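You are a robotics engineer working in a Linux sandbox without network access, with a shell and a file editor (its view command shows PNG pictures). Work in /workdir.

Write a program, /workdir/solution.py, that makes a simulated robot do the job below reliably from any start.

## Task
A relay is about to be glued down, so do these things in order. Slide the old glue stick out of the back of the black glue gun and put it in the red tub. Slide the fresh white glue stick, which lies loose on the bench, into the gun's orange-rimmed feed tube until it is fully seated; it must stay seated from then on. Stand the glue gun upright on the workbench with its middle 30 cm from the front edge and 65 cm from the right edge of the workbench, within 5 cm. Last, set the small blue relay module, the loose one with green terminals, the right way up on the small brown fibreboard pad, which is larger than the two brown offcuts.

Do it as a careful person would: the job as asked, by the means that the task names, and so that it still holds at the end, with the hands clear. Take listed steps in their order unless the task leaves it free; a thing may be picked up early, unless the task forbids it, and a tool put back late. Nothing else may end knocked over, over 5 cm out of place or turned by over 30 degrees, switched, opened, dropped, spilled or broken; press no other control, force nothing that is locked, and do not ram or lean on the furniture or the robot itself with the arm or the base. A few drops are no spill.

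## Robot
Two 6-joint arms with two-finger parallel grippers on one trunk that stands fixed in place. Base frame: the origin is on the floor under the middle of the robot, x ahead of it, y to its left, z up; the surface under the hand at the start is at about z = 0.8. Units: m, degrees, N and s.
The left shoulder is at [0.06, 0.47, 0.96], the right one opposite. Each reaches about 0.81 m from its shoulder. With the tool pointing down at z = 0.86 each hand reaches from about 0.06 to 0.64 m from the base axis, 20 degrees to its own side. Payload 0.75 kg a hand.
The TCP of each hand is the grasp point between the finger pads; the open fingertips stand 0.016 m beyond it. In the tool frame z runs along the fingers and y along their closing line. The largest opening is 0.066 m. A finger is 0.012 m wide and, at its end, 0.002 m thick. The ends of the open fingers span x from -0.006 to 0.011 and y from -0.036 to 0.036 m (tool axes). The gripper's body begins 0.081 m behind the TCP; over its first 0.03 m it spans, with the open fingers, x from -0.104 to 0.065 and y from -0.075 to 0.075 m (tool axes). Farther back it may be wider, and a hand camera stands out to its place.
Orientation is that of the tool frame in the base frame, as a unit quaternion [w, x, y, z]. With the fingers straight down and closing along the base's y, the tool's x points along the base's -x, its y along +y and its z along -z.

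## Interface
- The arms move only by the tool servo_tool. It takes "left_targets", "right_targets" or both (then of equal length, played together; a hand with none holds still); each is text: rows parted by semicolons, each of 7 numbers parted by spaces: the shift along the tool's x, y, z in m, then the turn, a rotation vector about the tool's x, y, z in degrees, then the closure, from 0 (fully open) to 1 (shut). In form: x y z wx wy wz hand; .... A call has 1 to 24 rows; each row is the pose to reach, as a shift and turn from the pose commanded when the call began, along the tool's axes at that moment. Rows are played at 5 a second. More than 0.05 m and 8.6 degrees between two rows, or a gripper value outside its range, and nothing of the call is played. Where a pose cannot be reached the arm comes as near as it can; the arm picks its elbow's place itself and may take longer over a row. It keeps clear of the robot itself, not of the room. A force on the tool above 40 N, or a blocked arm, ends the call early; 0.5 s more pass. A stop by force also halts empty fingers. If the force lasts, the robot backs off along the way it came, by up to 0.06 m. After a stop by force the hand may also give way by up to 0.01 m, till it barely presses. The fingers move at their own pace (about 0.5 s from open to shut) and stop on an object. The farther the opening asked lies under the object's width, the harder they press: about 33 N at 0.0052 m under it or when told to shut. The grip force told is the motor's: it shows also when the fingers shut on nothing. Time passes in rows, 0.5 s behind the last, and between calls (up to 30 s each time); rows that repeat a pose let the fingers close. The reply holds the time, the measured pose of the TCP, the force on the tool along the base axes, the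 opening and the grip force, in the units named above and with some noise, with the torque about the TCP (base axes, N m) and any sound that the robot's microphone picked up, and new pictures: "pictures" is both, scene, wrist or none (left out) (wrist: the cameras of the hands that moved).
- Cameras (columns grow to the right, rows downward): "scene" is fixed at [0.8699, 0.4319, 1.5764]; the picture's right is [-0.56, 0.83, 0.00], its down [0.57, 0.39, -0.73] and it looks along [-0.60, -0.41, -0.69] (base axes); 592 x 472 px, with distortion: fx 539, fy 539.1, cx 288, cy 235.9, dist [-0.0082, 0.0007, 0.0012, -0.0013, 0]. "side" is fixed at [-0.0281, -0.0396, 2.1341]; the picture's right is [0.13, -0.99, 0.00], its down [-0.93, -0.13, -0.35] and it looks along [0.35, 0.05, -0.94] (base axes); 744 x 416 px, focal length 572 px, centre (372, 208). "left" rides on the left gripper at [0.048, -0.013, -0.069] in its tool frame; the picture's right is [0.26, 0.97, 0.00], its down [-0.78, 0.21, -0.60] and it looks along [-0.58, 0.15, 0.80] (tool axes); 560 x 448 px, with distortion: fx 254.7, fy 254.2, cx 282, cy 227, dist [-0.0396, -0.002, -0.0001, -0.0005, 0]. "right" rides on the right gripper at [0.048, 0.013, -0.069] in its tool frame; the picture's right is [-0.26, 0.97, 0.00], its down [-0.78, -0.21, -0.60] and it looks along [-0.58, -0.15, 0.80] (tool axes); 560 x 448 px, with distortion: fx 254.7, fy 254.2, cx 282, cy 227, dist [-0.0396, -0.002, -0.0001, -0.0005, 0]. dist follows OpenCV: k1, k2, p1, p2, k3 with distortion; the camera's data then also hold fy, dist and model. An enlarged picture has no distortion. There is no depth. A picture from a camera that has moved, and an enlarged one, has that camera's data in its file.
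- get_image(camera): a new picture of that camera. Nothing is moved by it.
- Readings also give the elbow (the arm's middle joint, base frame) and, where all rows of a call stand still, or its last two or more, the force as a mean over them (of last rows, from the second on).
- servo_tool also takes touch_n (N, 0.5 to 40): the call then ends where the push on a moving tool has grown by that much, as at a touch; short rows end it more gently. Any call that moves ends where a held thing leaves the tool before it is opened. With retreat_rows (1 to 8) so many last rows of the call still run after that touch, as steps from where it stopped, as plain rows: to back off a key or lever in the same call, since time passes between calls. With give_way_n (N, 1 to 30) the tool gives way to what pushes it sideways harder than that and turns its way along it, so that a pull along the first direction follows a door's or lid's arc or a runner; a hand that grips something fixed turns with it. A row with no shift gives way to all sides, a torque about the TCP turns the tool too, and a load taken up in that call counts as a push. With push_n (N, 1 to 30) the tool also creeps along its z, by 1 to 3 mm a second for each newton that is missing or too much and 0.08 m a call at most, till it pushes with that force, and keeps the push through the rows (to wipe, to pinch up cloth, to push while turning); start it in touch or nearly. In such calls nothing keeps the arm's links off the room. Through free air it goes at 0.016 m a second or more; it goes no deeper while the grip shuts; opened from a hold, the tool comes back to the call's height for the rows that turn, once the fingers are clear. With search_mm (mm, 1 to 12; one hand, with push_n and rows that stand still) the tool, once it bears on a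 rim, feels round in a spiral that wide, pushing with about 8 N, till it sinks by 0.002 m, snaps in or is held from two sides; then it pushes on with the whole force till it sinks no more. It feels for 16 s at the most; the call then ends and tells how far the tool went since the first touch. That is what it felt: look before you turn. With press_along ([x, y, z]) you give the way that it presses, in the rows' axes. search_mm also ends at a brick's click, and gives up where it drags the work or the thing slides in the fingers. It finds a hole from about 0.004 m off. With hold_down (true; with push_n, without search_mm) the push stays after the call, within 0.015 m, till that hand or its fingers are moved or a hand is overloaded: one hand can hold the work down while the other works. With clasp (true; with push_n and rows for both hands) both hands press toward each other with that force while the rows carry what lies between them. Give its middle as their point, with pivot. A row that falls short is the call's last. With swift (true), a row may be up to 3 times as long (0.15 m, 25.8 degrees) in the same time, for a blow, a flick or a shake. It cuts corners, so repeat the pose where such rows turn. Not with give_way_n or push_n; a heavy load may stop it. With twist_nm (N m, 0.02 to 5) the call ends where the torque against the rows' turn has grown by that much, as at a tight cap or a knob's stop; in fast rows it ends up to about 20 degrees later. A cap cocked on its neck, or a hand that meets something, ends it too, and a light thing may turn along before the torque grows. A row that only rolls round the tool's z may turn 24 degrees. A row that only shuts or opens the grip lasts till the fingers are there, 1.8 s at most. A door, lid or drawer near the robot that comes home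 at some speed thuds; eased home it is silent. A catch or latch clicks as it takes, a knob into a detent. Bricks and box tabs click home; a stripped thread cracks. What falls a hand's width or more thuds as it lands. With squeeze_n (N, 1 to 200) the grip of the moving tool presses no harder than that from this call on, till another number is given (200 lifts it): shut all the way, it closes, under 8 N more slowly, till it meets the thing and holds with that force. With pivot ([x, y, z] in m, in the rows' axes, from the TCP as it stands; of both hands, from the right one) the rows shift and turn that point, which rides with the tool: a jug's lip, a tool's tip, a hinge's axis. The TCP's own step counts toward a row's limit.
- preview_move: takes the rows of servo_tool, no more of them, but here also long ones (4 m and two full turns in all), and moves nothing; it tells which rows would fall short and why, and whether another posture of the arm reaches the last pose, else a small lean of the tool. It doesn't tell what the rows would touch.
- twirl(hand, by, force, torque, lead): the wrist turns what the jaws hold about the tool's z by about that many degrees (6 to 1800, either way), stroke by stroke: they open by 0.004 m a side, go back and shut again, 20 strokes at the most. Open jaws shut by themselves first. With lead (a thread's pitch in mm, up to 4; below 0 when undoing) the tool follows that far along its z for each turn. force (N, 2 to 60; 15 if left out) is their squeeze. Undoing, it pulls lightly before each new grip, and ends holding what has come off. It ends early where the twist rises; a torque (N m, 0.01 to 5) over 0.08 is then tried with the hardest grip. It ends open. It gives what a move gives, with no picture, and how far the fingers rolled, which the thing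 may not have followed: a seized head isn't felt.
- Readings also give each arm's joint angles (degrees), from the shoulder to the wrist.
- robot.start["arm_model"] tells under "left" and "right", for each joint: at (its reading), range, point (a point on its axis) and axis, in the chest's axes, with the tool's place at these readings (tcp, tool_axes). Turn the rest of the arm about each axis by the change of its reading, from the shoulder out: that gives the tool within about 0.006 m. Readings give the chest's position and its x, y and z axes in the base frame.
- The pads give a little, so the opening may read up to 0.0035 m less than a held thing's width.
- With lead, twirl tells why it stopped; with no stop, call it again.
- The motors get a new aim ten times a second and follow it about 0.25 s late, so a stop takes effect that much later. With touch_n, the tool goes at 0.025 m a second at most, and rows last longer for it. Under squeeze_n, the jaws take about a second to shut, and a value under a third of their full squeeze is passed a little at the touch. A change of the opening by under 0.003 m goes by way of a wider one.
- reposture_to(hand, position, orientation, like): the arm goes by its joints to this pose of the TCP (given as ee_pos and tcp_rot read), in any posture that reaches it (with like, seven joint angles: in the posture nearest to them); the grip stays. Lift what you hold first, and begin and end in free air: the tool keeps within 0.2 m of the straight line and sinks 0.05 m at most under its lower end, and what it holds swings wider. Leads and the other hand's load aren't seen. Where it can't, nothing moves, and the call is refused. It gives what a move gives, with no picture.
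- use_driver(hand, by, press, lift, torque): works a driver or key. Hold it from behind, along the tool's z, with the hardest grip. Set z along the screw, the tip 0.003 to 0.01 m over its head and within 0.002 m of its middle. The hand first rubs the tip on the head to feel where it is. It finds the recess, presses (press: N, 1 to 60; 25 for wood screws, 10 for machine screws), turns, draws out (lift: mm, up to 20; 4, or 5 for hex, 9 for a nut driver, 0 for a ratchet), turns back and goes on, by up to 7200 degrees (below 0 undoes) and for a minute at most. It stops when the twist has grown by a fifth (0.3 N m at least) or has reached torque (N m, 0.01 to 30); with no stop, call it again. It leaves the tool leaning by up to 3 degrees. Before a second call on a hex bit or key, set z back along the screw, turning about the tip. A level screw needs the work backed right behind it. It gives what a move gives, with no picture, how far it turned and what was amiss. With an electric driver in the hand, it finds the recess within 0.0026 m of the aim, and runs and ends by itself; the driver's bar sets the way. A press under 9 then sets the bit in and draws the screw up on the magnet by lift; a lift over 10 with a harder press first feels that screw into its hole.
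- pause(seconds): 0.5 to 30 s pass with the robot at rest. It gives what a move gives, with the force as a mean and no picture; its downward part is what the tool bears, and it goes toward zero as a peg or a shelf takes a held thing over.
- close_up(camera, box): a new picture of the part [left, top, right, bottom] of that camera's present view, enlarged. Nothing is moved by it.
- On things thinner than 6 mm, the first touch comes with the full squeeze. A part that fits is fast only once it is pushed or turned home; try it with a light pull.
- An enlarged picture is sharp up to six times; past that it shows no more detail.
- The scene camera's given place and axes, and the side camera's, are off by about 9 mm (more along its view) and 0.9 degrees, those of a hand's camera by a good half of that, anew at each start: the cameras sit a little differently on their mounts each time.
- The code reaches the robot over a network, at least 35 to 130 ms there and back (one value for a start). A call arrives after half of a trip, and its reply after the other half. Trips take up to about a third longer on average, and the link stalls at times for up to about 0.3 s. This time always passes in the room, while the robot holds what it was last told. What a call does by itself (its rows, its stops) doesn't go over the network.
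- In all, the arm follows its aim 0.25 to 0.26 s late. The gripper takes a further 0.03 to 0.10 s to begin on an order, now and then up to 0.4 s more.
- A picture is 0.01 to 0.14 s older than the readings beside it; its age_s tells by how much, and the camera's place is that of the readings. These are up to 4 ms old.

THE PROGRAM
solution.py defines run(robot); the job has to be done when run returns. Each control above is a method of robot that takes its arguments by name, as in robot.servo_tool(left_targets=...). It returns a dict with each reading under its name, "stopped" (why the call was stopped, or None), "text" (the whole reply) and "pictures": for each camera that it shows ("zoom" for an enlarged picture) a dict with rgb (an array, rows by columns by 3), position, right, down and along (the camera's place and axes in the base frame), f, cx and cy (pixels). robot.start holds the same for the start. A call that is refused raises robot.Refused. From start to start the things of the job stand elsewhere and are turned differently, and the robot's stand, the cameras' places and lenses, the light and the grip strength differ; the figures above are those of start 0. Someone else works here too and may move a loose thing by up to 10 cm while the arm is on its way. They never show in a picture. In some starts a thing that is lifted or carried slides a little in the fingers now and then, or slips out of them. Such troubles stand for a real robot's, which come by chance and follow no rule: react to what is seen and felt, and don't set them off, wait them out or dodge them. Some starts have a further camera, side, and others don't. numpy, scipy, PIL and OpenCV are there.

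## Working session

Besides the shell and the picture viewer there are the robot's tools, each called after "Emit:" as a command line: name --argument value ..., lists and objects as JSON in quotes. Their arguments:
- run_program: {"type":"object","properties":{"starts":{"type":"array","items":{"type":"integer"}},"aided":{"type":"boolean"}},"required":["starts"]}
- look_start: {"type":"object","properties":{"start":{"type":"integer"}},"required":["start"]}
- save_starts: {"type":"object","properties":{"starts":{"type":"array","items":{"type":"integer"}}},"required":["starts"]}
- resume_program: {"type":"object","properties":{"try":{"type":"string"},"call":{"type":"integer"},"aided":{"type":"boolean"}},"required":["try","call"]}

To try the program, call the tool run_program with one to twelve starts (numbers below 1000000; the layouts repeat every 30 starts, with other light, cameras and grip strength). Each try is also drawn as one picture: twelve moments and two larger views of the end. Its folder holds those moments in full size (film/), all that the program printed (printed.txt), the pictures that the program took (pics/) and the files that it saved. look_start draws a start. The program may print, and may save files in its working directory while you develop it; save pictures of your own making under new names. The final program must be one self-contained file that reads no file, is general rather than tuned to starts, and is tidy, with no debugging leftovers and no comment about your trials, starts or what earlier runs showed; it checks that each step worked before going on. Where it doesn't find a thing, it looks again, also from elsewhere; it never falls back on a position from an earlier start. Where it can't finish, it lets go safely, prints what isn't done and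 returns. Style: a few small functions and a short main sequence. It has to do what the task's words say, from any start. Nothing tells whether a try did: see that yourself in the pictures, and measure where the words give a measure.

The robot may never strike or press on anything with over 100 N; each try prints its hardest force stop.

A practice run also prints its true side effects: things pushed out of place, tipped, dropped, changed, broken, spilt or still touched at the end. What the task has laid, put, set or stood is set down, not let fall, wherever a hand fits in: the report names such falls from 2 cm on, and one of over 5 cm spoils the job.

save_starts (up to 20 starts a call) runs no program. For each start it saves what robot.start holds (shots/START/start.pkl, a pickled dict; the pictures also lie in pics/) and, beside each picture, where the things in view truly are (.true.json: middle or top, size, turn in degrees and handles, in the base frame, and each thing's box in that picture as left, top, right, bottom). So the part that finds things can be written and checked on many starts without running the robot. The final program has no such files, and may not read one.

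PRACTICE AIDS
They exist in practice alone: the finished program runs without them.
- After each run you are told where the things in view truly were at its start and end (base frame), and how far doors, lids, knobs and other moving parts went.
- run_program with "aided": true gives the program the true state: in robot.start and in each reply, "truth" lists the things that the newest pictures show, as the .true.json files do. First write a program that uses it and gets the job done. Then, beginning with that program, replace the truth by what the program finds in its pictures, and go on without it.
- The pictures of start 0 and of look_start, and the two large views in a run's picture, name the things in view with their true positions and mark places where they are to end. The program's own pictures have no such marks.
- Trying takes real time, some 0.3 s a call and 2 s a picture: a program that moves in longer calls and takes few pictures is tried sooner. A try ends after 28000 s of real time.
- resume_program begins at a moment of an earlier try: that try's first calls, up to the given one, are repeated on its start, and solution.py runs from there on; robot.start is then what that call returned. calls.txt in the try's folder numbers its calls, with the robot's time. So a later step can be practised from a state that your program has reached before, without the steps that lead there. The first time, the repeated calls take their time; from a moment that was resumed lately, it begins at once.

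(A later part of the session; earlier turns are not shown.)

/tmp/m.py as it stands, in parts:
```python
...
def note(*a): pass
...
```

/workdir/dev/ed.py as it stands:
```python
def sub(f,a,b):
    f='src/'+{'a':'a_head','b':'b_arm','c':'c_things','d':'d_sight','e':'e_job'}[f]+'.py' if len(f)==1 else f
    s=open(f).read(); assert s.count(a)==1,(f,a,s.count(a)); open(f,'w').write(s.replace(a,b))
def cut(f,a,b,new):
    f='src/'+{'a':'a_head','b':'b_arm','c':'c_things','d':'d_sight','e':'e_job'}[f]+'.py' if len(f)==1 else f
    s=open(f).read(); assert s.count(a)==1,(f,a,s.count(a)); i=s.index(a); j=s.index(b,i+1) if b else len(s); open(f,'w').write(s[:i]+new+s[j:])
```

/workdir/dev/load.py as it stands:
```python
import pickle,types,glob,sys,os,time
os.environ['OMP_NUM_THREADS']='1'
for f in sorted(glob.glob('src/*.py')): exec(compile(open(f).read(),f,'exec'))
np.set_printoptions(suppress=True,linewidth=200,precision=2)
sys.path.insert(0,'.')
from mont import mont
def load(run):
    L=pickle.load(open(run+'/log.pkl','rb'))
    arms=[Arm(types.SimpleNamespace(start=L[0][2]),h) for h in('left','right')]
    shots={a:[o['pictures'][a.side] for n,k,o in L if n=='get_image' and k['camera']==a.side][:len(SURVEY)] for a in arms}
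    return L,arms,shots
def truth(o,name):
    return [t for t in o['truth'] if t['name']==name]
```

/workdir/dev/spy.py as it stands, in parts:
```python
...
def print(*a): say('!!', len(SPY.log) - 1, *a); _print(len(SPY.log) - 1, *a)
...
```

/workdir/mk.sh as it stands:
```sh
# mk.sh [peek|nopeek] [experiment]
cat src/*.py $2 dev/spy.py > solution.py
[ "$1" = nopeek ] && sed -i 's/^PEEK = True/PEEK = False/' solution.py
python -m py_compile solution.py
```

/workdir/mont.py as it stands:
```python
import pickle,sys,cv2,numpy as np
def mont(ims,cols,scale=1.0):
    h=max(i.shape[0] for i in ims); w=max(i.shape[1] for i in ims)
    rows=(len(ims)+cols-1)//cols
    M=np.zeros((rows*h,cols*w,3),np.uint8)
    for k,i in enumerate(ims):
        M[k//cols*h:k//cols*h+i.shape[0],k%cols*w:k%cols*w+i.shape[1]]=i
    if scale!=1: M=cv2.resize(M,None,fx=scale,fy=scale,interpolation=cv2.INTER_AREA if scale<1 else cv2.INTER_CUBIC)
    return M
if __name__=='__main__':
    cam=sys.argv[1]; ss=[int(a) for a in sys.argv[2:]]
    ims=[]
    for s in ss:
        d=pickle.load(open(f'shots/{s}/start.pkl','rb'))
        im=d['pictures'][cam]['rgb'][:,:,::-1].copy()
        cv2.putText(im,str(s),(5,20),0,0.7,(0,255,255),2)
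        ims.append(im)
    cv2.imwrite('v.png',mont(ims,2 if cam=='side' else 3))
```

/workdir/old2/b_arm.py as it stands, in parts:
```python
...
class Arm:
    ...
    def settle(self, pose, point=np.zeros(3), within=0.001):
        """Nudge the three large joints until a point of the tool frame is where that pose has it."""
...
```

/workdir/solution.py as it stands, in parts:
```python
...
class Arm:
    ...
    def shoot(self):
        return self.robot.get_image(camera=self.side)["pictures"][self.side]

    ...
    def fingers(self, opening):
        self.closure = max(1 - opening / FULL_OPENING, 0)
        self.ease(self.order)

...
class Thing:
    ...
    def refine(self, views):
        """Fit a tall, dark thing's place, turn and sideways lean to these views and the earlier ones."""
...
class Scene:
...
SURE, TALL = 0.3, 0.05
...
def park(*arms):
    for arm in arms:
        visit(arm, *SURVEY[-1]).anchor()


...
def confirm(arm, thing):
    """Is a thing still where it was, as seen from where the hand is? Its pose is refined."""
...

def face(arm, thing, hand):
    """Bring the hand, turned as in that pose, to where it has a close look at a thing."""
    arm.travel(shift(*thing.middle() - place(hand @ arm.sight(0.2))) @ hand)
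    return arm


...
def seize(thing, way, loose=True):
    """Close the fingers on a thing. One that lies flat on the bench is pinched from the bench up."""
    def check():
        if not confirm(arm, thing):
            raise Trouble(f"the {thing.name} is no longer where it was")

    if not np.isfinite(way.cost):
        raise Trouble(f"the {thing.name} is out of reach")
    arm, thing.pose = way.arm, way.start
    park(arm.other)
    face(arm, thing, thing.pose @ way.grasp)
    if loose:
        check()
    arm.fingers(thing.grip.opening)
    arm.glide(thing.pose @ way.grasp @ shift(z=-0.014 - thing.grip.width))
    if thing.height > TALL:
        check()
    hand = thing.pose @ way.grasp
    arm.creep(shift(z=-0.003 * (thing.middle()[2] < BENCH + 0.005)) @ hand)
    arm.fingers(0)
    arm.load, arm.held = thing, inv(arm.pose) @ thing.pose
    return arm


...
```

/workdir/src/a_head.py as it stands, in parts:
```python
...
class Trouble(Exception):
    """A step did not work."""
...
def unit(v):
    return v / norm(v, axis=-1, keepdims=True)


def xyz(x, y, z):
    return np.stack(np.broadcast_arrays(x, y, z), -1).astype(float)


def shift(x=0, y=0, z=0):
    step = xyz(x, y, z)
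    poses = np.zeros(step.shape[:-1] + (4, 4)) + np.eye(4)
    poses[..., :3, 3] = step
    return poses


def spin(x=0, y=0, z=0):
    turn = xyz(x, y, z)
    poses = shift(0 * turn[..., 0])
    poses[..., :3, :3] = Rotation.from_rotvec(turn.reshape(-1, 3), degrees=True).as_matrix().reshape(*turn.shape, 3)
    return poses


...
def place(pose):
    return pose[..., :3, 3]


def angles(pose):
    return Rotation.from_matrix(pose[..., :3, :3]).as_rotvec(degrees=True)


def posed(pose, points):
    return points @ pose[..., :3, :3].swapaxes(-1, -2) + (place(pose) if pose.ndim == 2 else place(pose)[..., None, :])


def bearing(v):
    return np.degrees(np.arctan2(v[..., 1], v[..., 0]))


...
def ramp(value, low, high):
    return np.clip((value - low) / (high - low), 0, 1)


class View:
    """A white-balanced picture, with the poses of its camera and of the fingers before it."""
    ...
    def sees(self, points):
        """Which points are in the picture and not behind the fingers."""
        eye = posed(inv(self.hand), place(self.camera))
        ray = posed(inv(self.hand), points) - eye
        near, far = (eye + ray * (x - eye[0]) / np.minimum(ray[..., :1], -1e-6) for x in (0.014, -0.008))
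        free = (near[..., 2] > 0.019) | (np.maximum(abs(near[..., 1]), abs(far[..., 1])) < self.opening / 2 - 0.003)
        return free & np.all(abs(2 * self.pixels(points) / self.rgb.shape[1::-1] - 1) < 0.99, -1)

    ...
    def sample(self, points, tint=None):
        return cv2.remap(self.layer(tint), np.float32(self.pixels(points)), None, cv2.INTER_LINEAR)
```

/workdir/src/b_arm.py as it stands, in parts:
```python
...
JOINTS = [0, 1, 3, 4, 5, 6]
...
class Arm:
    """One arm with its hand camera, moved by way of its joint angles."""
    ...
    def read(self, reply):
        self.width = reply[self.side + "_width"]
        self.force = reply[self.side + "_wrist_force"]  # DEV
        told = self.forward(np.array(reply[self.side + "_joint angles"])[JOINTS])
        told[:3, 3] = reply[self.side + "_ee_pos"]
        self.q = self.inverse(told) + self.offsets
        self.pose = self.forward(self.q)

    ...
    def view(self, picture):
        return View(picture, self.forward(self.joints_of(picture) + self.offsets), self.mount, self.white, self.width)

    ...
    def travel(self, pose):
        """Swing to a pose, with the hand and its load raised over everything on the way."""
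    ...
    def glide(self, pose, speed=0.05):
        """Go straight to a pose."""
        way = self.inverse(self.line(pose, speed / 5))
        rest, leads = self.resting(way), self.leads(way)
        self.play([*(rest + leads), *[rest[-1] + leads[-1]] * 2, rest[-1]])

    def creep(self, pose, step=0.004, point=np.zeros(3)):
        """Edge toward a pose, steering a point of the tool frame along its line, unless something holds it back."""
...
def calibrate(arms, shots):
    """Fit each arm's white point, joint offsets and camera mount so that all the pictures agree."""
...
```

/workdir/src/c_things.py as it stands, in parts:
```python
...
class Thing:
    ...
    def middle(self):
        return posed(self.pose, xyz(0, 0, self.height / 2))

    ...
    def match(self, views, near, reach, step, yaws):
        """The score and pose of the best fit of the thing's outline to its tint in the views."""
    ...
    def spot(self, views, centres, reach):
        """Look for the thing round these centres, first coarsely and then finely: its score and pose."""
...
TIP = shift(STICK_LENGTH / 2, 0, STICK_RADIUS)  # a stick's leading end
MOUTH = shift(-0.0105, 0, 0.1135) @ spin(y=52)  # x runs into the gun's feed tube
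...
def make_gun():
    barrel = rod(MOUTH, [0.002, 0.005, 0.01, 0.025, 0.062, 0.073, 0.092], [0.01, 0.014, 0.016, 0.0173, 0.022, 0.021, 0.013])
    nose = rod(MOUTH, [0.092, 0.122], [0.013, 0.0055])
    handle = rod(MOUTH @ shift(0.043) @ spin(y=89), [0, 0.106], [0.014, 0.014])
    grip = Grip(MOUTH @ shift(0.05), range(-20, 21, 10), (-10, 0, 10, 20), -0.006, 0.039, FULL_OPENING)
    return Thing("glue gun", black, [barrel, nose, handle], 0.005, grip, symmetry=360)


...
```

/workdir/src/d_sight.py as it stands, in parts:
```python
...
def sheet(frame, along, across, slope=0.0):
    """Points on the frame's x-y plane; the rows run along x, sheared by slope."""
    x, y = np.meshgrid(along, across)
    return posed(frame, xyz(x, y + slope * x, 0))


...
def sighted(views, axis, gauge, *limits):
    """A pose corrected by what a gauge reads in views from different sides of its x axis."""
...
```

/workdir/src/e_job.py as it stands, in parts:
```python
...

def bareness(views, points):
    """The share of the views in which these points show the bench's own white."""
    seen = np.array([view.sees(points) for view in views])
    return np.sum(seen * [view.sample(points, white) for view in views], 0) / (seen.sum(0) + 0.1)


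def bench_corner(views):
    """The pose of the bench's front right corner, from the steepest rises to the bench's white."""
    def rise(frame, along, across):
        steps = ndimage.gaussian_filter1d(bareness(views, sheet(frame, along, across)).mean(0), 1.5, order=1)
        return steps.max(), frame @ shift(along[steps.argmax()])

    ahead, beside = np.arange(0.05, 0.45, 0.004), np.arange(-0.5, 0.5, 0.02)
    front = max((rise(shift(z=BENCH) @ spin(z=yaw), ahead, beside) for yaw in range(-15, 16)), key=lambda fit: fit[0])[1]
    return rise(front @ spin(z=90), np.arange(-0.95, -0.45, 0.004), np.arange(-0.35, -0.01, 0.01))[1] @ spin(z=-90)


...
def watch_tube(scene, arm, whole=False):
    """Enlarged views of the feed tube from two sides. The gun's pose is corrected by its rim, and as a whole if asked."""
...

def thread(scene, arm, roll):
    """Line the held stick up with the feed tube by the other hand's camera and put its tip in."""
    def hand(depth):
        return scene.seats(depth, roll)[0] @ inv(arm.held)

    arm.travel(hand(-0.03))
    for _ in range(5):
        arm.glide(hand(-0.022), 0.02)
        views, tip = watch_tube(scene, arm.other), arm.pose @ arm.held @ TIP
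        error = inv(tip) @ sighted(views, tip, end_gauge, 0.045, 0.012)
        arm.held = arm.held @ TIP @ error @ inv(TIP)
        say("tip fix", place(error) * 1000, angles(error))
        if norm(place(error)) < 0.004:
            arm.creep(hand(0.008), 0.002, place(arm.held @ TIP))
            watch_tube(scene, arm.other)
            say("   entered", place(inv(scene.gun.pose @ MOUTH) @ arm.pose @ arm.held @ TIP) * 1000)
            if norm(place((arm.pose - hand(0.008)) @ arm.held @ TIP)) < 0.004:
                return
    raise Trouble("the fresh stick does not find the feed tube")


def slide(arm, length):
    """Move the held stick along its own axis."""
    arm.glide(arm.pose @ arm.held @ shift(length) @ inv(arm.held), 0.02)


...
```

```bash
cd /workdir && python - <<'EOF'
exec(open('dev/ed.py').read())
cut('e','def thread(scene','def slide','''def thread(scene, arm, roll):
    """Line the held stick up by the other hand's camera and put its tip in the tube, aiming off by any miss seen."""
    def hand(depth):
        return scene.gun.pose @ MOUTH @ shift(depth, *aim) @ spin(x=roll) @ inv(arm.held @ TIP)

    aim = np.zeros(2)
    arm.travel(hand(-0.03))
    for _ in range(6):
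        arm.glide(hand(-0.022), 0.02)
        views, tip = watch_tube(scene, arm.other), arm.pose @ arm.held @ TIP
        error = inv(tip) @ sighted(views, tip, end_gauge, 0.045, 0.012)
        arm.held = arm.held @ TIP @ error @ inv(TIP)
        say("tip fix", place(error) * 1000, angles(error))
        if norm(place(error)) < 0.004:
            arm.creep(hand(0.008), 0.002, place(arm.held @ TIP))
            views, mouth = watch_tube(scene, arm.other), scene.gun.pose @ MOUTH
            say("   entered", place(inv(scene.gun.pose @ MOUTH) @ arm.pose @ arm.held @ TIP) * 1000, "aim", aim * 1000)
            if norm(place((arm.pose - hand(0.008)) @ arm.held @ TIP)) < 0.004:
                return
            miss = inv(mouth) @ sighted(views, mouth, end_gauge, 0.045, 0)
            aim -= 0.7 * np.clip(place(miss)[1:], -0.003, 0.003)
    raise Trouble("the fresh stick does not find the feed tube")


''')
cut('e','def bareness','def bench_corner','''def bareness(views, points):
    """The share of the views in which these points show the bench's own white; grazing views count for little."""
    seen = np.array([view.sees(points) * ramp(unit(place(view.camera) - points)[..., 2], 0.25, 0.5) for view in views])
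    return np.sum(seen * [view.sample(points, white) for view in views], 0) / (seen.sum(0) + 0.1)


''')
EOF
cat > dev/t_conf.py <<'EOF'
exec(open('dev/load.py').read())
say=note=lambda *a:None
def mk(d):
    v=View.__new__(View); v.__dict__.update(d); v.rgb=np.float32(v.rgb); return v
g=make_gun(); R=[[],[]]
for r in sorted(glob.glob('runs/022*')+glob.glob('runs/025*')):
    for views,pose,t,what in pickle.load(open(r+'/settle.pkl','rb')):
        if what!='confirm': continue
        v=mk(views[-1]); g.pose=pose; close=norm(place(v.camera)-g.middle())<0.185
        def sc(d): return g.match([v],place(pose)+d,0.005,g.grain,bearing(pose[:,0])+np.array([-5,0,5]))[0]
        R[int(close)].append([norm(place(v.camera)-g.middle()),sc(0)]+[sc(pose[:3,:3]@d) for d in np.array([(.03,0,0),(-.03,0,0),(0,.03,0),(0,-.03,0),(.05,0,0),(-.05,0,0)])]+[norm(place(g.spot([v],[place(pose)],0.02)[1]-pose))*100])
for r in R:
    if r: print(len(r)); print(np.percentile(r,[0,10,50,90,100],axis=0))
EOF
cat > dev/t_edge2.py <<'EOF'
exec(open('dev/load.py').read())
say=note=lambda *a:None
np.set_printoptions(precision=0)
new=bareness
def old(views, points):
    seen = np.array([view.sees(points) for view in views])
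    return np.sum(seen * [view.sample(points, white) for view in views], 0) / (seen.sum(0) + 0.1)
ims=[]
for r in sorted(glob.glob('runs/018*')+glob.glob('runs/022*')+glob.glob('runs/025*')):
    L,arms,shots=load(r); calibrate(arms,shots)
    views=[a.view(p) for a in arms for p in shots[a]]; T=np.array(truth(L[0][2],'workbench')[0]['centre'])[:2]-(0.16,0.24); out=[]; M=[]
    for bareness in (old,new):
        c=bench_corner(views); out+=[(posed(c,xyz(.3,.65,0))[:2]-T)*1000,round(bearing(c[:,0]))]
    top = sheet(c, np.arange(0.02, 0.6, 0.01), np.arange(0.02, 1.2, 0.01))
    M=[ndimage.binary_opening(b(views, top) < 0.3, np.ones((2, 2))) for b in (old,new)]
    ims.append(cv2.resize(np.uint8(np.dstack([M[0],M[1],M[1]])*200+40),None,fx=3,fy=3,interpolation=0))
    print(r[5:],*out,flush=True)
cv2.imwrite('v.png',mont(ims,8,1))
EOF
(timeout 550 python dev/t_conf.py > /tmp/conf.txt 2>&1 &); timeout 550 python dev/t_edge2.py; cat /tmp/conf.txt
```

```text
018_start1 [-2. -6.] 0 [-2. -2.] 0
018_start2 [0. 0.] 0 [0. 0.] 0
018_start29 [8. 6.] 0 [8. 2.] 0
018_start6 [  2. -10.] -1 [  2. -10.] -1
022_start10 [ 2. -6.] 0 [ 2. -6.] 0
022_start11 [ 4. -4.] 0 [ 4. -4.] 0
022_start12 [-4. -6.] 0 [-4. -2.] 0
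022_start13 [ 4. -2.] 0 [ 4. -2.] 0
022_start14 [2. 2.] 1 [2. 2.] 1
022_start15 [-1. -7.] -1 [-1. -7.] -1
022_start16 [-4.  0.] 0 [-4.  0.] 0
022_start8 [-4. -4.] 0 [-4. -4.] 0
025_start4021 [-2. -6.] 0 [-3. -8.] -1
025_start5012 [  0. -24.] 0 [0. 0.] 0
025_start7024 [ 0. -6.] 0 [ 0. -2.] 0
025_start8015 [ 4. -4.] 0 [ 4. -4.] 0
25
[[ 0.2   0.66  0.45  0.49 -0.04  0.    0.28  0.22  0.  ]
 [ 0.21  0.69  0.54  0.51  0.01  0.03  0.32  0.31  0.11]
 [ 0.21  0.7   0.59  0.57  0.13  0.08  0.54  0.39  0.32]
 [ 0.21  0.8   0.69  0.76  0.2   0.2   0.61  0.64  0.56]
 [ 0.21  0.83  0.75  0.83  0.27  0.28  0.7   0.74  1.35]]
24
[[ 0.14  0.55  0.42  0.46  0.05 -0.16  0.12  0.22  0.05]
 [ 0.14  0.69  0.46  0.49  0.06 -0.03  0.24  0.31  0.28]
 [ 0.15  0.72  0.59  0.63  0.2   0.1   0.46  0.47  0.62]
 [ 0.16  0.81  0.7   0.71  0.24  0.2   0.59  0.58  2.02]
 [ 0.16  0.85  0.73  0.79  0.29  0.24  0.64  0.67  4.79]]
```

View /workdir/v.png

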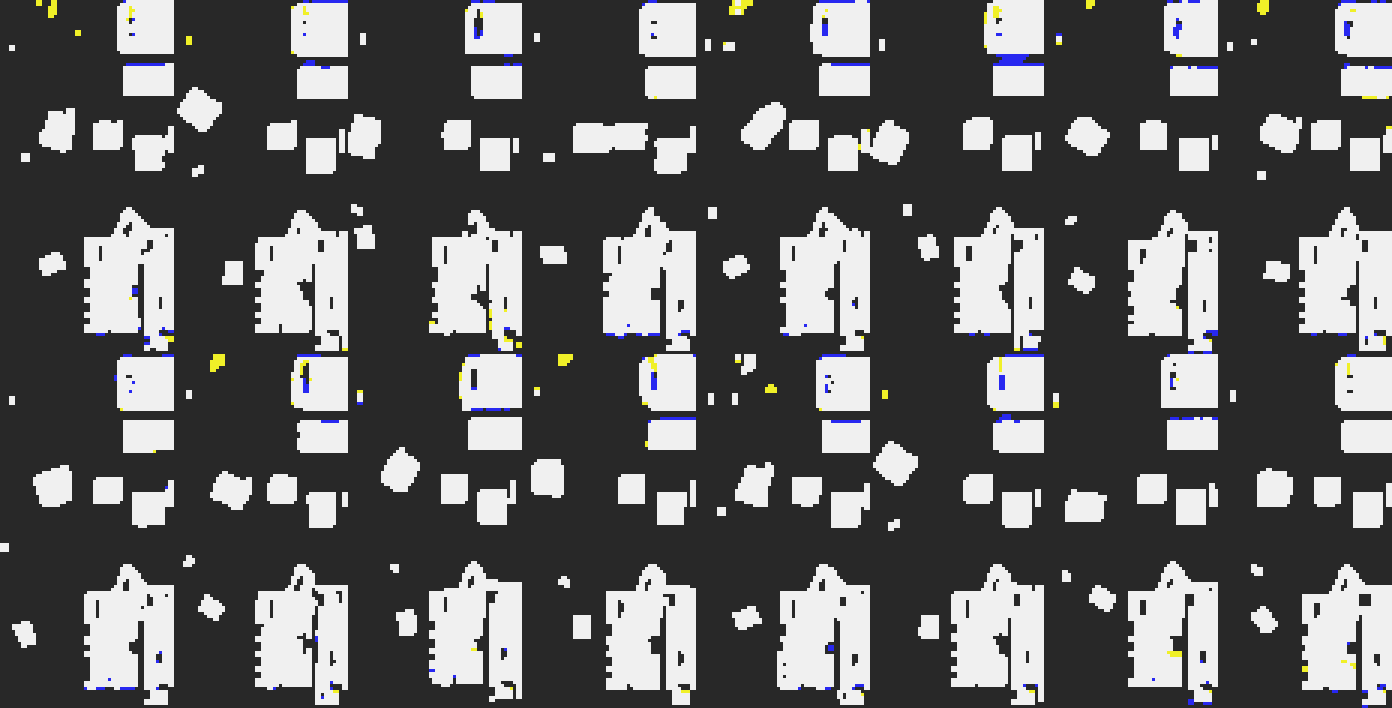

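```bash
cd /workdir && python - <<'EOF'
exec(open('dev/ed.py').read())
sub('e','''def face(arm, thing, hand):''','''def at_hand(arm, thing):
    """Does a thing still lie right before the open fingers? A tall one's pose is refined."""
    views = [arm.view(arm.shoot())]
    if thing.height > TALL:
        thing.refine(views)
    score, _ = thing.match(views, place(thing.pose), 0.005, thing.grain, [bearing(thing.pose[:, 0])])
    note("at_hand", thing, score)
    return score > SURE


def face(arm, thing, hand):''')
cut('e','''    def check():
''','''    hand = thing.pose @ way.grasp
''','''    if not np.isfinite(way.cost):
        raise Trouble(f"the {thing.name} is out of reach")
    arm, thing.pose = way.arm, way.start
    park(arm.other)
    face(arm, thing, thing.pose @ way.grasp)
    if loose and not confirm(arm, thing):
        raise Trouble(f"the {thing.name} is no longer where it was")
    arm.fingers(thing.grip.opening)
    arm.glide(thing.pose @ way.grasp @ shift(z=-0.014 - thing.grip.width))
    if loose and not at_hand(arm, thing):
        raise Trouble(f"the {thing.name} is not before the fingers")
''')
EOF
sh mk.sh nopeek && sed -i 's/^    aim = np.zeros(2)/    aim = np.array([0.002, -0.0025]) * np.sign(np.sin(1e4 * arm.q[:2]))/' solution.py && grep -n '^    aim =' solution.py
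```

```text
966:    aim = np.array([0.002, -0.0025]) * np.sign(np.sin(1e4 * arm.q[:2]))
```

Emit:
run_program --starts '[5012,4021,112,11018]' --aided true

```text
start 5012: the program ran to its end; ended at 733 s after 435 calls; force stops 0; side effects: none; picture: runs/026_start5012/film.png
truly, at the start (base frame, m): hot glue stick middle [0.621, 0.046, 0.904], turned 113.0 degrees; spent cell tub middle [0.312, -0.344, 0.82], turned -142.0 degrees; hot glue stick middle [0.309, -0.018, 0.804], turned 147.0 degrees; glue gun feed tube top [0.608, 0.075, 0.866], turned -96.0 degrees; glue gun middle [0.619, 0.051, 0.86], turned 113.0 degrees; workbench middle [0.67, 0.16, 0.4], turned -90.0 degrees; relay module middle [0.303, -0.147, 0.808], turned -106.0 degrees; fibreboard mounting pad middle [0.421, 0.189, 0.803], turned 91.0 degrees; fan test button middle [0.538, 0.198, 0.825], slid to -0.0 (shut 0.0, open 0.002); test button middle [0.566, -0.289, 0.823], slid to -0.0 (shut 0.0, open 0.002); speed dial middle [0.538, 0.255, 0.829], turned to 0.0 degrees (shut 0.0, open 240.0); cell tester middle [0.58, -0.26, 0.815], turned -90.0 degrees; charge switch middle [0.538, 0.305, 0.824], turned to -12.0 degrees (shut -12.0, open 12.0); cap middle [0.365, -0.55, 0.929], turned -90.0 degrees; red motor wire middle [0.607, 0.193, 0.838]; battery board middle [0.59, 0.235, 0.822], turned -90.0 degrees
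truly, at the end (base frame, m): hot glue stick middle [0.315, -0.338, 0.806], turned 5.0 degrees; spent cell tub middle [0.313, -0.344, 0.82], turned -142.0 degrees; hot glue stick middle [0.516, -0.081, 0.903], turned 0.0 degrees; glue gun feed tube top [0.485, -0.081, 0.864], turned -28.0 degrees; glue gun middle [0.511, -0.081, 0.858], turned -180.0 degrees; workbench middle [0.67, 0.16, 0.4], turned -90.0 degrees; relay module middle [0.419, 0.177, 0.814], turned -60.0 degrees; fibreboard mounting pad middle [0.421, 0.189, 0.803], turned 91.0 degrees; cap middle [0.365, -0.55, 0.929], turned -90.0 degrees; bottle of rinse water middle [0.365, -0.55, 0.868], turned -90.0 degrees; flux cleaning toothbrush middle [0.275, -0.6, 0.808], turned -82.0 degrees; lab beaker middle [0.38, -0.655, 0.847], turned -90.0 degrees; load switch middle [0.538, 0.35, 0.824], turned to -12.0 degrees (shut -12.0, open 12.0); fibreboard offcut middle [0.53, 0.5, 0.801], turned -20.0 degrees; charge switch middle [0.538, 0.305, 0.824], turned to -12.0 degrees (shut -12.0, open 12.0); speed dial middle [0.538, 0.255, 0.829], turned to 0.0 degrees (shut 0.0, open 240.0)
truly, parts that move: fan test button slides from 0 (shut) to 2 (open) mm: -0 at the start, -0 to -0 on the way, -0 at the end; test button slides from 0 (shut) to 2 (open) mm: -0 at the start, -0 to -0 on the way, -0 at the end; speed dial turns from 0 (shut) to 240 (open) degrees: 0 at the start, 0 to 0 on the way, 0 at the end; charge switch turns from -12 (shut) to 12 (open) degrees: -12 at the start, -12 to -12 on the way, -12 at the end; load switch turns from -12 (shut) to 12 (open) degrees: -12 at the start, -12 to -12 on the way, -12 at the end; glue gun trigger turns from 0 (shut) to 16 (open) degrees: -0 at the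 start, -0 to -0 on the way, -0 at the end; front holder bay spring slides from -2 (shut) to 1 (open) mm: -0.1 at the start, -0.1 to -0.1 on the way, -0.1 at the end; back holder bay spring slides from -2 (shut) to 1 (open) mm: -0.1 at the start, -0.1 to -0.1 on the way, -0.1 at the end

start 4021: the program ran to its end; ended at 804 s after 461 calls; force stops 0; side effects: none; picture: runs/026_start4021/film.png
truly, at the start (base frame, m): hot glue stick middle [0.671, 0.096, 0.904], turned 113.0 degrees; spent cell tub middle [0.465, -0.225, 0.82], turned 106.0 degrees; hot glue stick middle [0.365, 0.061, 0.804], turned -22.0 degrees; glue gun feed tube top [0.658, 0.125, 0.866], turned -96.0 degrees; glue gun middle [0.669, 0.101, 0.86], turned 113.0 degrees; workbench middle [0.72, 0.21, 0.4], turned -90.0 degrees; relay module middle [0.358, -0.141, 0.808], turned 164.0 degrees; fibreboard mounting pad middle [0.444, 0.214, 0.803], turned 158.0 degrees; fan test button middle [0.588, 0.248, 0.825], slid to -0.0 (shut 0.0, open 0.002); speed dial middle [0.588, 0.305, 0.829], turned to 0.0 degrees (shut 0.0, open 240.0); charge switch middle [0.588, 0.355, 0.824], turned to -12.0 degrees (shut -12.0, open 12.0); red motor wire middle [0.657, 0.243, 0.838]; glue gun trigger middle [0.668, 0.102, 0.839], turned to -0.0 degrees (shut 0.0, open 16.0); battery board middle [0.64, 0.285, 0.822], turned -90.0 degrees; lithium cell with the torn sleeve middle [0.676, 0.176, 0.814], turned 92.0 degrees; black current sensor link wire middle [0.662, 0.24, 0.81]
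truly, at the end (base frame, m): hot glue stick middle [0.468, -0.219, 0.806], turned 139.0 degrees; spent cell tub middle [0.465, -0.225, 0.82], turned 106.0 degrees; hot glue stick middle [0.572, -0.035, 0.903], turned 179.0 degrees; glue gun feed tube top [0.54, -0.033, 0.864], turned -31.0 degrees; glue gun middle [0.567, -0.034, 0.858], turned 178.0 degrees; workbench middle [0.72, 0.21, 0.4], turned -90.0 degrees; relay module middle [0.447, 0.217, 0.814], turned 174.0 degrees; fibreboard mounting pad middle [0.445, 0.213, 0.803], turned 158.0 degrees; cap middle [0.415, -0.5, 0.929], turned -90.0 degrees; bottle of rinse water middle [0.415, -0.5, 0.868], turned -90.0 degrees; flux cleaning toothbrush middle [0.325, -0.55, 0.808], turned -82.0 degrees; lab beaker middle [0.43, -0.605, 0.847], turned -90.0 degrees; load switch middle [0.588, 0.4, 0.824], turned to -12.0 degrees (shut -12.0, open 12.0); charge switch middle [0.588, 0.355, 0.824], turned to -12.0 degrees (shut -12.0, open 12.0)
truly, parts that move: fan test button slides from 0 (shut) to 2 (open) mm: -0 at the start, -0 to -0 on the way, -0 at the end; speed dial turns from 0 (shut) to 240 (open) degrees: 0 at the start, 0 to 0 on the way, 0 at the end; charge switch turns from -12 (shut) to 12 (open) degrees: -12 at the start, -12 to -12 on the way, -12 at the end; glue gun trigger turns from 0 (shut) to 16 (open) degrees: -0 at the start, -0 to -0 on the way, -0 at the end; load switch turns from -12 (shut) to 12 (open) degrees: -12 at the start, -12 to -12 on the way, -12 at the end; test button slides from 0 (shut) to 2 (open) mm: -0 at the start, -0 to -0 on the way, -0 at the end; tester bay spring slides from -2 (shut) to 1 (open) mm: -1.6 at the start, -1.6 to -1.6 on the way, -1.6 at the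 end; back holder bay spring slides from -2 (shut) to 1 (open) mm: -0.1 at the start, -0.1 to -0.1 on the way, -0.1 at the end

start 112: the program ran to its end; ended at 764 s after 443 calls; force stops 0; side effects: none; picture: runs/026_start112/film.png
truly, at the start (base frame, m): hot glue stick middle [0.621, 0.096, 0.904], turned 113.0 degrees; spent cell tub middle [0.438, -0.278, 0.82], turned -85.0 degrees; hot glue stick middle [0.426, -0.094, 0.804], turned 76.0 degrees; glue gun feed tube top [0.608, 0.125, 0.866], turned -96.0 degrees; glue gun middle [0.619, 0.101, 0.86], turned 113.0 degrees; workbench middle [0.67, 0.21, 0.4], turned -90.0 degrees; relay module middle [0.305, -0.133, 0.808], turned 155.0 degrees; fibreboard mounting pad middle [0.391, 0.204, 0.803], turned -101.0 degrees; fan test button middle [0.538, 0.248, 0.825], slid to -0.0 (shut 0.0, open 0.002); test button middle [0.566, -0.239, 0.823], slid to -0.0 (shut 0.0, open 0.002); speed dial middle [0.538, 0.305, 0.829], turned to 0.0 degrees (shut 0.0, open 240.0); cell tester middle [0.58, -0.21, 0.815], turned -90.0 degrees; glue gun trigger middle [0.618, 0.102, 0.839], turned to -0.0 degrees (shut 0.0, open 16.0); red motor wire middle [0.607, 0.243, 0.838]; cap middle [0.365, -0.5, 0.929], turned -90.0 degrees; charge switch middle [0.538, 0.355, 0.824], turned to -12.0 degrees (shut -12.0, open 12.0)
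truly, at the end (base frame, m): hot glue stick middle [0.447, -0.269, 0.806], turned 129.0 degrees; spent cell tub middle [0.438, -0.278, 0.82], turned -85.0 degrees; hot glue stick middle [0.517, -0.026, 0.903], turned 179.0 degrees; glue gun feed tube top [0.485, -0.025, 0.864], turned -29.0 degrees; glue gun middle [0.512, -0.026, 0.858], turned 179.0 degrees; workbench middle [0.67, 0.21, 0.4], turned -90.0 degrees; relay module middle [0.39, 0.203, 0.814], turned 139.0 degrees; fibreboard mounting pad middle [0.391, 0.204, 0.803], turned -101.0 degrees; cap middle [0.365, -0.5, 0.929], turned -90.0 degrees; bottle of rinse water middle [0.365, -0.5, 0.868], turned -90.0 degrees; flux cleaning toothbrush middle [0.275, -0.55, 0.808], turned -82.0 degrees; lab beaker middle [0.38, -0.605, 0.847], turned -90.0 degrees; load switch middle [0.538, 0.4, 0.824], turned to -12.0 degrees (shut -12.0, open 12.0); charge switch middle [0.538, 0.355, 0.824], turned to -12.0 degrees (shut -12.0, open 12.0); fibreboard offcut middle [0.53, 0.55, 0.801], turned -20.0 degrees; speed dial middle [0.538, 0.305, 0.829], turned to 0.0 degrees (shut 0.0, open 240.0)
truly, parts that move: fan test button slides from 0 (shut) to 2 (open) mm: -0 at the start, -0 to -0 on the way, -0 at the end; test button slides from 0 (shut) to 2 (open) mm: -0 at the start, -0 to -0 on the way, -0 at the end; speed dial turns from 0 (shut) to 240 (open) degrees: 0 at the start, 0 to 0 on the way, 0 at the end; glue gun trigger turns from 0 (shut) to 16 (open) degrees: -0 at the start, -0 to -0 on the way, -0 at the end; charge switch turns from -12 (shut) to 12 (open) degrees: -12 at the start, -12 to -12 on the way, -12 at the end; load switch turns from -12 (shut) to 12 (open) degrees: -12 at the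 start, -12 to -12 on the way, -12 at the end; back holder bay spring slides from -2 (shut) to 1 (open) mm: -0.1 at the start, -0.1 to -0.1 on the way, -0.1 at the end; tester bay spring slides from -2 (shut) to 1 (open) mm: -1.6 at the start, -1.6 to -1.6 on the way, -1.6 at the end
329 While trying to set the relay the right way up on the pad: the relay is not before the fingers

start 11018: the program ran to its end; ended at 755 s after 443 calls; force stops 0; side effects: none; picture: runs/026_start11018/film.png
truly, at the start (base frame, m): hot glue stick middle [0.621, 0.046, 0.904], turned 113.0 degrees; spent cell tub middle [0.314, -0.297, 0.82], turned -92.0 degrees; hot glue stick middle [0.464, -0.044, 0.804], turned 113.0 degrees; glue gun feed tube top [0.608, 0.075, 0.866], turned -96.0 degrees; glue gun middle [0.619, 0.051, 0.86], turned 113.0 degrees; workbench middle [0.67, 0.16, 0.4], turned -90.0 degrees; relay module middle [0.366, 0.039, 0.808], turned -67.0 degrees; fibreboard mounting pad middle [0.424, 0.189, 0.803], turned -90.0 degrees; fan test button middle [0.538, 0.198, 0.825], slid to -0.0 (shut 0.0, open 0.002); speed dial middle [0.538, 0.255, 0.829], turned to 0.0 degrees (shut 0.0, open 240.0); charge switch middle [0.538, 0.305, 0.824], turned to -12.0 degrees (shut -12.0, open 12.0); red motor wire middle [0.607, 0.193, 0.838]; battery board middle [0.59, 0.235, 0.822], turned -90.0 degrees; load switch middle [0.538, 0.35, 0.824], turned to -12.0 degrees (shut -12.0, open 12.0); black battery wire middle [0.626, 0.198, 0.831]; black current sensor link wire middle [0.612, 0.19, 0.81]
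truly, at the end (base frame, m): hot glue stick middle [0.31, -0.299, 0.806], turned -60.0 degrees; spent cell tub middle [0.314, -0.297, 0.82], turned -91.0 degrees; hot glue stick middle [0.514, -0.081, 0.903], turned 179.0 degrees; glue gun feed tube top [0.483, -0.081, 0.864], turned -30.0 degrees; glue gun middle [0.509, -0.081, 0.858], turned 179.0 degrees; workbench middle [0.67, 0.16, 0.4], turned -90.0 degrees; relay module middle [0.426, 0.19, 0.814], turned -45.0 degrees; fibreboard mounting pad middle [0.424, 0.189, 0.803], turned -90.0 degrees; cap middle [0.365, -0.55, 0.929], turned -90.0 degrees; bottle of rinse water middle [0.365, -0.55, 0.868], turned -90.0 degrees; flux cleaning toothbrush middle [0.275, -0.6, 0.808], turned -82.0 degrees; lab beaker middle [0.38, -0.655, 0.847], turned -90.0 degrees; load switch middle [0.538, 0.35, 0.824], turned to -12.0 degrees (shut -12.0, open 12.0); fibreboard offcut middle [0.53, 0.5, 0.801], turned -20.0 degrees; charge switch middle [0.538, 0.305, 0.824], turned to -12.0 degrees (shut -12.0, open 12.0); speed dial middle [0.538, 0.255, 0.829], turned to 0.0 degrees (shut 0.0, open 240.0)
truly, parts that move: fan test button slides from 0 (shut) to 2 (open) mm: -0 at the start, -0 to -0 on the way, -0 at the end; speed dial turns from 0 (shut) to 240 (open) degrees: 0 at the start, 0 to 0 on the way, 0 at the end; charge switch turns from -12 (shut) to 12 (open) degrees: -12 at the start, -12 to -12 on the way, -12 at the end; load switch turns from -12 (shut) to 12 (open) degrees: -12 at the start, -12 to -12 on the way, -12 at the end; test button slides from 0 (shut) to 2 (open) mm: -0 at the start, -0 to -0 on the way, -0 at the end; tester bay spring slides from -2 (shut) to 1 (open) mm: -1.6 at the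 start, -1.6 to -1.6 on the way, -1.6 at the end; glue gun trigger turns from 0 (shut) to 16 (open) degrees: -0 at the start, -0 to -0 on the way, -0 at the end; front holder bay spring slides from -2 (shut) to 1 (open) mm: -0.1 at the start, -0.1 to -0.1 on the way, -0.1 at the end
```

```bash
cd /workdir && cp final_v1.py solution.py; for r in runs/026_*; do echo == $r; grep -E 'entered' $r/say.txt; grep at_hand $r/say.txt | sed -E 's/.*at_hand (.*) at .*/\1/' | tr '\n' ';'; grep share $r/say.txt | tr '\n' ';'; echo; done; grep -E 'relay|down|on pad' runs/026_start5012/say.txt | tail -8 | cut -c1-130
```

```text
== runs/026_start11018
   entered [ 1.3  1.1 -6.8] aim [ 2.  -2.5]
   entered [ 1.9  0.9 -0.7] aim [ 1.  -0.4]
   entered [ 2.7 -0.9  1. ] aim [-0.3  0.1]
   entered [10.1  0.4  0.4] aim [ 0.7 -0.4]
fresh stick 0.71;glue gun 0.71;fresh stick 0.63;glue gun 0.81;relay 0.78;share tub 0.094178475;share pad 0.02800856;
== runs/026_start112
   entered [ 1.9 -1.6  0.1] aim [-2.   2.5]
   entered [2.6 0.7 0.8] aim [-0.4  1.8]
   entered [8.2 0.8 0.5] aim [0.2 0.3]
glue gun 0.73;fresh stick 0.71;glue gun 0.86;relay 0.00;relay 0.76;relay 0.78;share tub 0.09998923;share pad 0.03370548;
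== runs/026_start4021
   entered [ 1.4 -2.2 -1.9] aim [-2.  -2.5]
   entered [ 2.2 -0.9 -0.6] aim [-0.  -1.5]
   entered [ 1.5 -0.1 -1.4] aim [ 0.3 -1. ]
   entered [ 0.9  0.8 -0.5] aim [ 0.6 -0.5]
   entered [ 9.  -0.5 -1.1] aim [-0.1 -0.4]
fresh stick 0.70;glue gun 0.73;fresh stick 0.71;glue gun 0.74;relay 0.72;share tub 0.10762911;share pad 0.03400142;
== runs/026_start5012
   entered [-0.1 -2.1  2. ] aim [-2.   2.5]
   entered [0.7 0.2 0.5] aim [0.  1.7]
   entered [ 1.8 -0.4  1.8] aim [0.3 1.6]
   entered [1.1 0.5 1. ] aim [0.5 0.5]
   entered [ 7.4  0.3 -0. ] aim [ 0.2 -0.3]
glue gun 0.72;fresh stick 0.72;glue gun 0.65;relay 0.70;share tub 0.11111875;share pad 0.034611516;
down 0.0394 [0.9 0.6 0.7]
[375] find relay 0.82 at [ 303.7 -144.5  800. ] 164.7 lean 0.0 err [0.7 2.5 0.5] 0.7 tilt 0
[379] confirm relay 0.76 at [ 308.8 -147.8  800. ] -15.3 lean 0.0 err [ 5.8 -0.8  0.5] 0.7 tilt 0
[382] at_hand relay 0.70 at [ 308.8 -147.8  800. ] -15.3 lean 0.0 err [ 5.8 -0.8  0.5] 0.7 tilt 0
closed relay left 5.8 True 0.014 [-6.1 -6.  -7.8] [-1.5, 7.1, 0.6]
down 0.014 [ 1.1 -3.1 -0.3]
[415] find relay 0.81 at [419.5 180.  800. ] 29.1 lean 0.0 err [ 0.5  3.  -5.5] -0.9 tilt 0
on pad [-10.8   1.3   0. ]
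```

```bash
cd /workdir && python - <<'EOF'
import glob,re,numpy as np
n=0
for r in sorted(glob.glob('runs/02[256]*/say.txt')+glob.glob('runs/018*/say.txt')):
    L=open(r).read().split('\n')
    for i,l in enumerate(L):
        if l.startswith('closed') or l.startswith('down'):
            v=np.array(re.search(r'\[(.*?)\]',l).group(1).split(),float); n+=1
            if np.linalg.norm(v)>4.5: print(r[5:-8],l[:70],'|',L[i-1][15:95])
print(n)
EOF
cat > dev/t_cr.py <<'EOF'
exec(open('dev/load.py').read())
np.set_printoptions(precision=1)
L,arms,shots=load('runs/026_start5012')
for i in range(380,393):
    n,k,o=L[i]
    if 'left_ee_pos' in o: print(i,n,np.array(o['left_ee_pos'])*1000,np.array(o['left_joint angles'])[JOINTS],o['left_width'],o['left_wrist_force'])
EOF
python dev/t_cr.py
```

```text
018_start1 closed relay left 5.9 True 0.0141 [-4.4  2.9 -3.6] [-5.4, 6.3, -0.1] | miss [-0.9  0.2 -2.2] bias [-0.4 -0.1 -1.9] left [-0.9  0.2 -2.2] [-14.7, 23.0, 
018_start1 closed relay left 14.0 False 0.0143 [-2.   1.9 -5.1] [-2.6, 1.5, 0.0] | miss [-0.9  0.3 -4.2] bias [-0.4  1.6 -2.6] left [-0.9  0.3 -4.2] [-11.9, 7.6, 1
018_start6 down 0.0141 [ 1.2 -1.6  4.1] | miss [-1.2  1.4 -5.7] bias [-0.2 -0.2 -3. ] left [-1.2  1.4 -5.7] [2.5, -2.6, 18
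022_start10 closed fresh stick right 4.5 True 0.0055 [-3.  -2.3 -4. ] [-4.7, -4.1, | miss [-2.  -0.7 -7.7] bias [-1.8 -0.6 -7.7] left [-2.  -0.7 -7.7] [-16.2, -18.9,
022_start13 down 0.0359 [ 2.  -1.6 28.9] | miss [ -1.8   1.5 -11.5] bias [-0.9  1.3 -9.4] left [ -1.6   1.3 -30.9] [-0.5, -
022_start13 closed fresh stick left 10.0 False 0.0055 [-0.4  0.1 -4.9] [3.3, -6.1, | miss [ 1.1 -0.5 -7.8] bias [ 0.1  0.6 -6.5] left [ 1.1 -0.5 -7.8] [-13.7, 26.3, 
022_start13 closed relay left 3.7 True 0.0141 [ 2.8 -1.  -3.5] [7.9, -13.7, 0.5] | miss [ 0.1  0.  -1.8] bias [ 0.8 -0.  -1.1] left [ 0.1  0.  -1.8] [-11.7, 21.7, 
022_start14 closed relay left 0.1 True 0.0139 [ 2.9  3.  -2.3] [3.3, -8.0, -1.9] | miss [-1.3  3.3 -2.7] bias [ 0.5 -1.2  1. ] left [-1.3  3.3 -2.7] [-3.6, 9.9, 4.
022_start16 closed fresh stick left 8.2 False 0.0059 [-0.7  2.5  4.4] [1.7, -2.8,  | miss [ 1.6 -1.5  1.6] bias [ 2.7 -2.9  2.5] left [ 1.6 -1.5  1.6] [-8.3, 11.4, 5
022_start8 closed fresh stick right 4.7 True 0.0059 [-0.8 -4.3 -5. ] [15.5, 10.8, | miss [-3.2 -0.2 -7.6] bias [-0.6  0.7 -3. ] left [-3.2 -0.2 -7.6] [-7.4, -8.5, 1
025_start4021 closed relay left 5.7 True 0.0141 [-3.5  1.3 -2.8] [6.4, -10.1, 0.0] | miss [-0.2 -0.5 -1.7] bias [ 0.3 -0.4 -1.5] left [-0.2 -0.5 -1.7] [-14.4, 22.3, 
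025_start5012 closed relay left 5.8 True 0.0 [-2.  -2.7 -4.4] [2.4, -11.7, -2.5] | miss [ 2.   0.9 -4.9] bias [ 2.   1.7 -3.9] left [ 2.   0.9 -4.9] [-5.2, 12.7, 7
026_start11018 closed fresh stick right 4.7 True 0.0057 [-0.1 -1.  -5.4] [2.6, 2.0, 1 | miss [-1.9  1.3 -8.1] bias [-2.8  0.4 -7.3] left [-1.9  1.3 -8.1] [-8.4, -10.5, 
026_start5012 closed fresh stick left 8.6 False 0.0057 [-2.6 -0.6 -3.8] [0.8, 0.0, 0 | miss [-0.9  1.7 -6.9] bias [-0.8 -2.4 -1.1] left [-0.9  1.7 -6.9] [-3.8, 10.3, 1
026_start5012 closed relay left 5.8 True 0.014 [-6.1 -6.  -7.8] [-1.5, 7.1, 0.6] | miss [ 2.9  2.1 -5.5] bias [ 2.6  2.1 -4.9] left [ 2.9  2.1 -5.5] [-9.5, 24.8, 8
217
380 servo_tool [240.6 -91.5 907.5] [ 82.3  36.7  73.4 -40.8  52.9  93.1] 0.042 [-2.5, 20.1, 1.1]
381 servo_tool [ 291.3 -132.7  838.1] [ 77.7  53.2  56.  -38.9  51.1  87.4] 0.042 [0.6, -6.0, -1.4]
383 servo_tool [ 293.1 -134.4  837.5] [ 77.5  53.6  55.3 -38.8  50.9  87.3] 0.042 [-4.6, 16.9, 3.6]
384 servo_tool [ 294.9 -134.1  831.6] [ 77.3  54.3  55.2 -38.8  50.6  87.3] 0.042 [-5.4, 22.7, 3.9]
385 servo_tool [ 297.9 -135.4  830.2] [ 77.1  54.8  54.4 -38.7  50.5  86.8] 0.042 [-6.9, 26.3, 3.6]
386 servo_tool [ 299.3 -137.9  827.6] [ 77.   55.6  53.3 -38.6  50.5  86.5] 0.042 [-5.5, 26.7, 3.4]
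387 servo_tool [ 302.5 -137.8  825.4] [ 76.7  56.1  52.8 -38.5  50.5  86.3] 0.042 [-4.0, 16.8, 4.3]
388 servo_tool [ 303.5 -137.9  822.5] [ 76.6  56.5  52.6 -38.5  50.3  86.3] 0.042 [-5.1, 17.3, 5.3]
389 servo_tool [ 304.5 -139.9  821.5] [ 76.5  57.   51.8 -38.5  50.2  86.1] 0.0421 [-8.8, 26.2, 7.8]
390 servo_tool [ 305.6 -142.1  821.5] [ 76.5  57.4  51.2 -38.4  50.1  85.9] 0.0421 [-9.5, 24.8, 8.4]
391 servo_tool [ 306.4 -143.2  824.8] [ 76.4  57.5  50.4 -38.1  50.6  85.1] 0.042 [-3.8, 20.0, -0.9]
392 servo_tool [ 307.  -144.   826.8] [ 76.4  57.4  50.2 -38.3  50.6  84.9] 0.014 [-1.5, 7.1, 0.6]
```

```bash
cd /workdir && cat > dev/x_drop.py <<'EOF'

import sys
_play = Arm.play; DONE = set()
def play(self, orders):
    name = self.load.name if self.load else None
    if name not in (None, 'glue gun', *DONE) and sys._getframe(1).f_code.co_name == ('glide' if name == 'relay' else 'travel') and len(orders) > (12 if name == 'relay' else 5):
        DONE.add(name); half = len(orders) // 2
        _play(self, orders[:half]); load, self.load = self.load, None
        say('DROP', name, place(self.pose) * 1000)
        self.fingers(0.03); self.fingers(0); self.load = load
        orders = orders[half:]
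    _play(self, orders)
Arm.play = play
EOF
sh mk.sh nopeek dev/x_drop.py && echo built
```

```text
built
```

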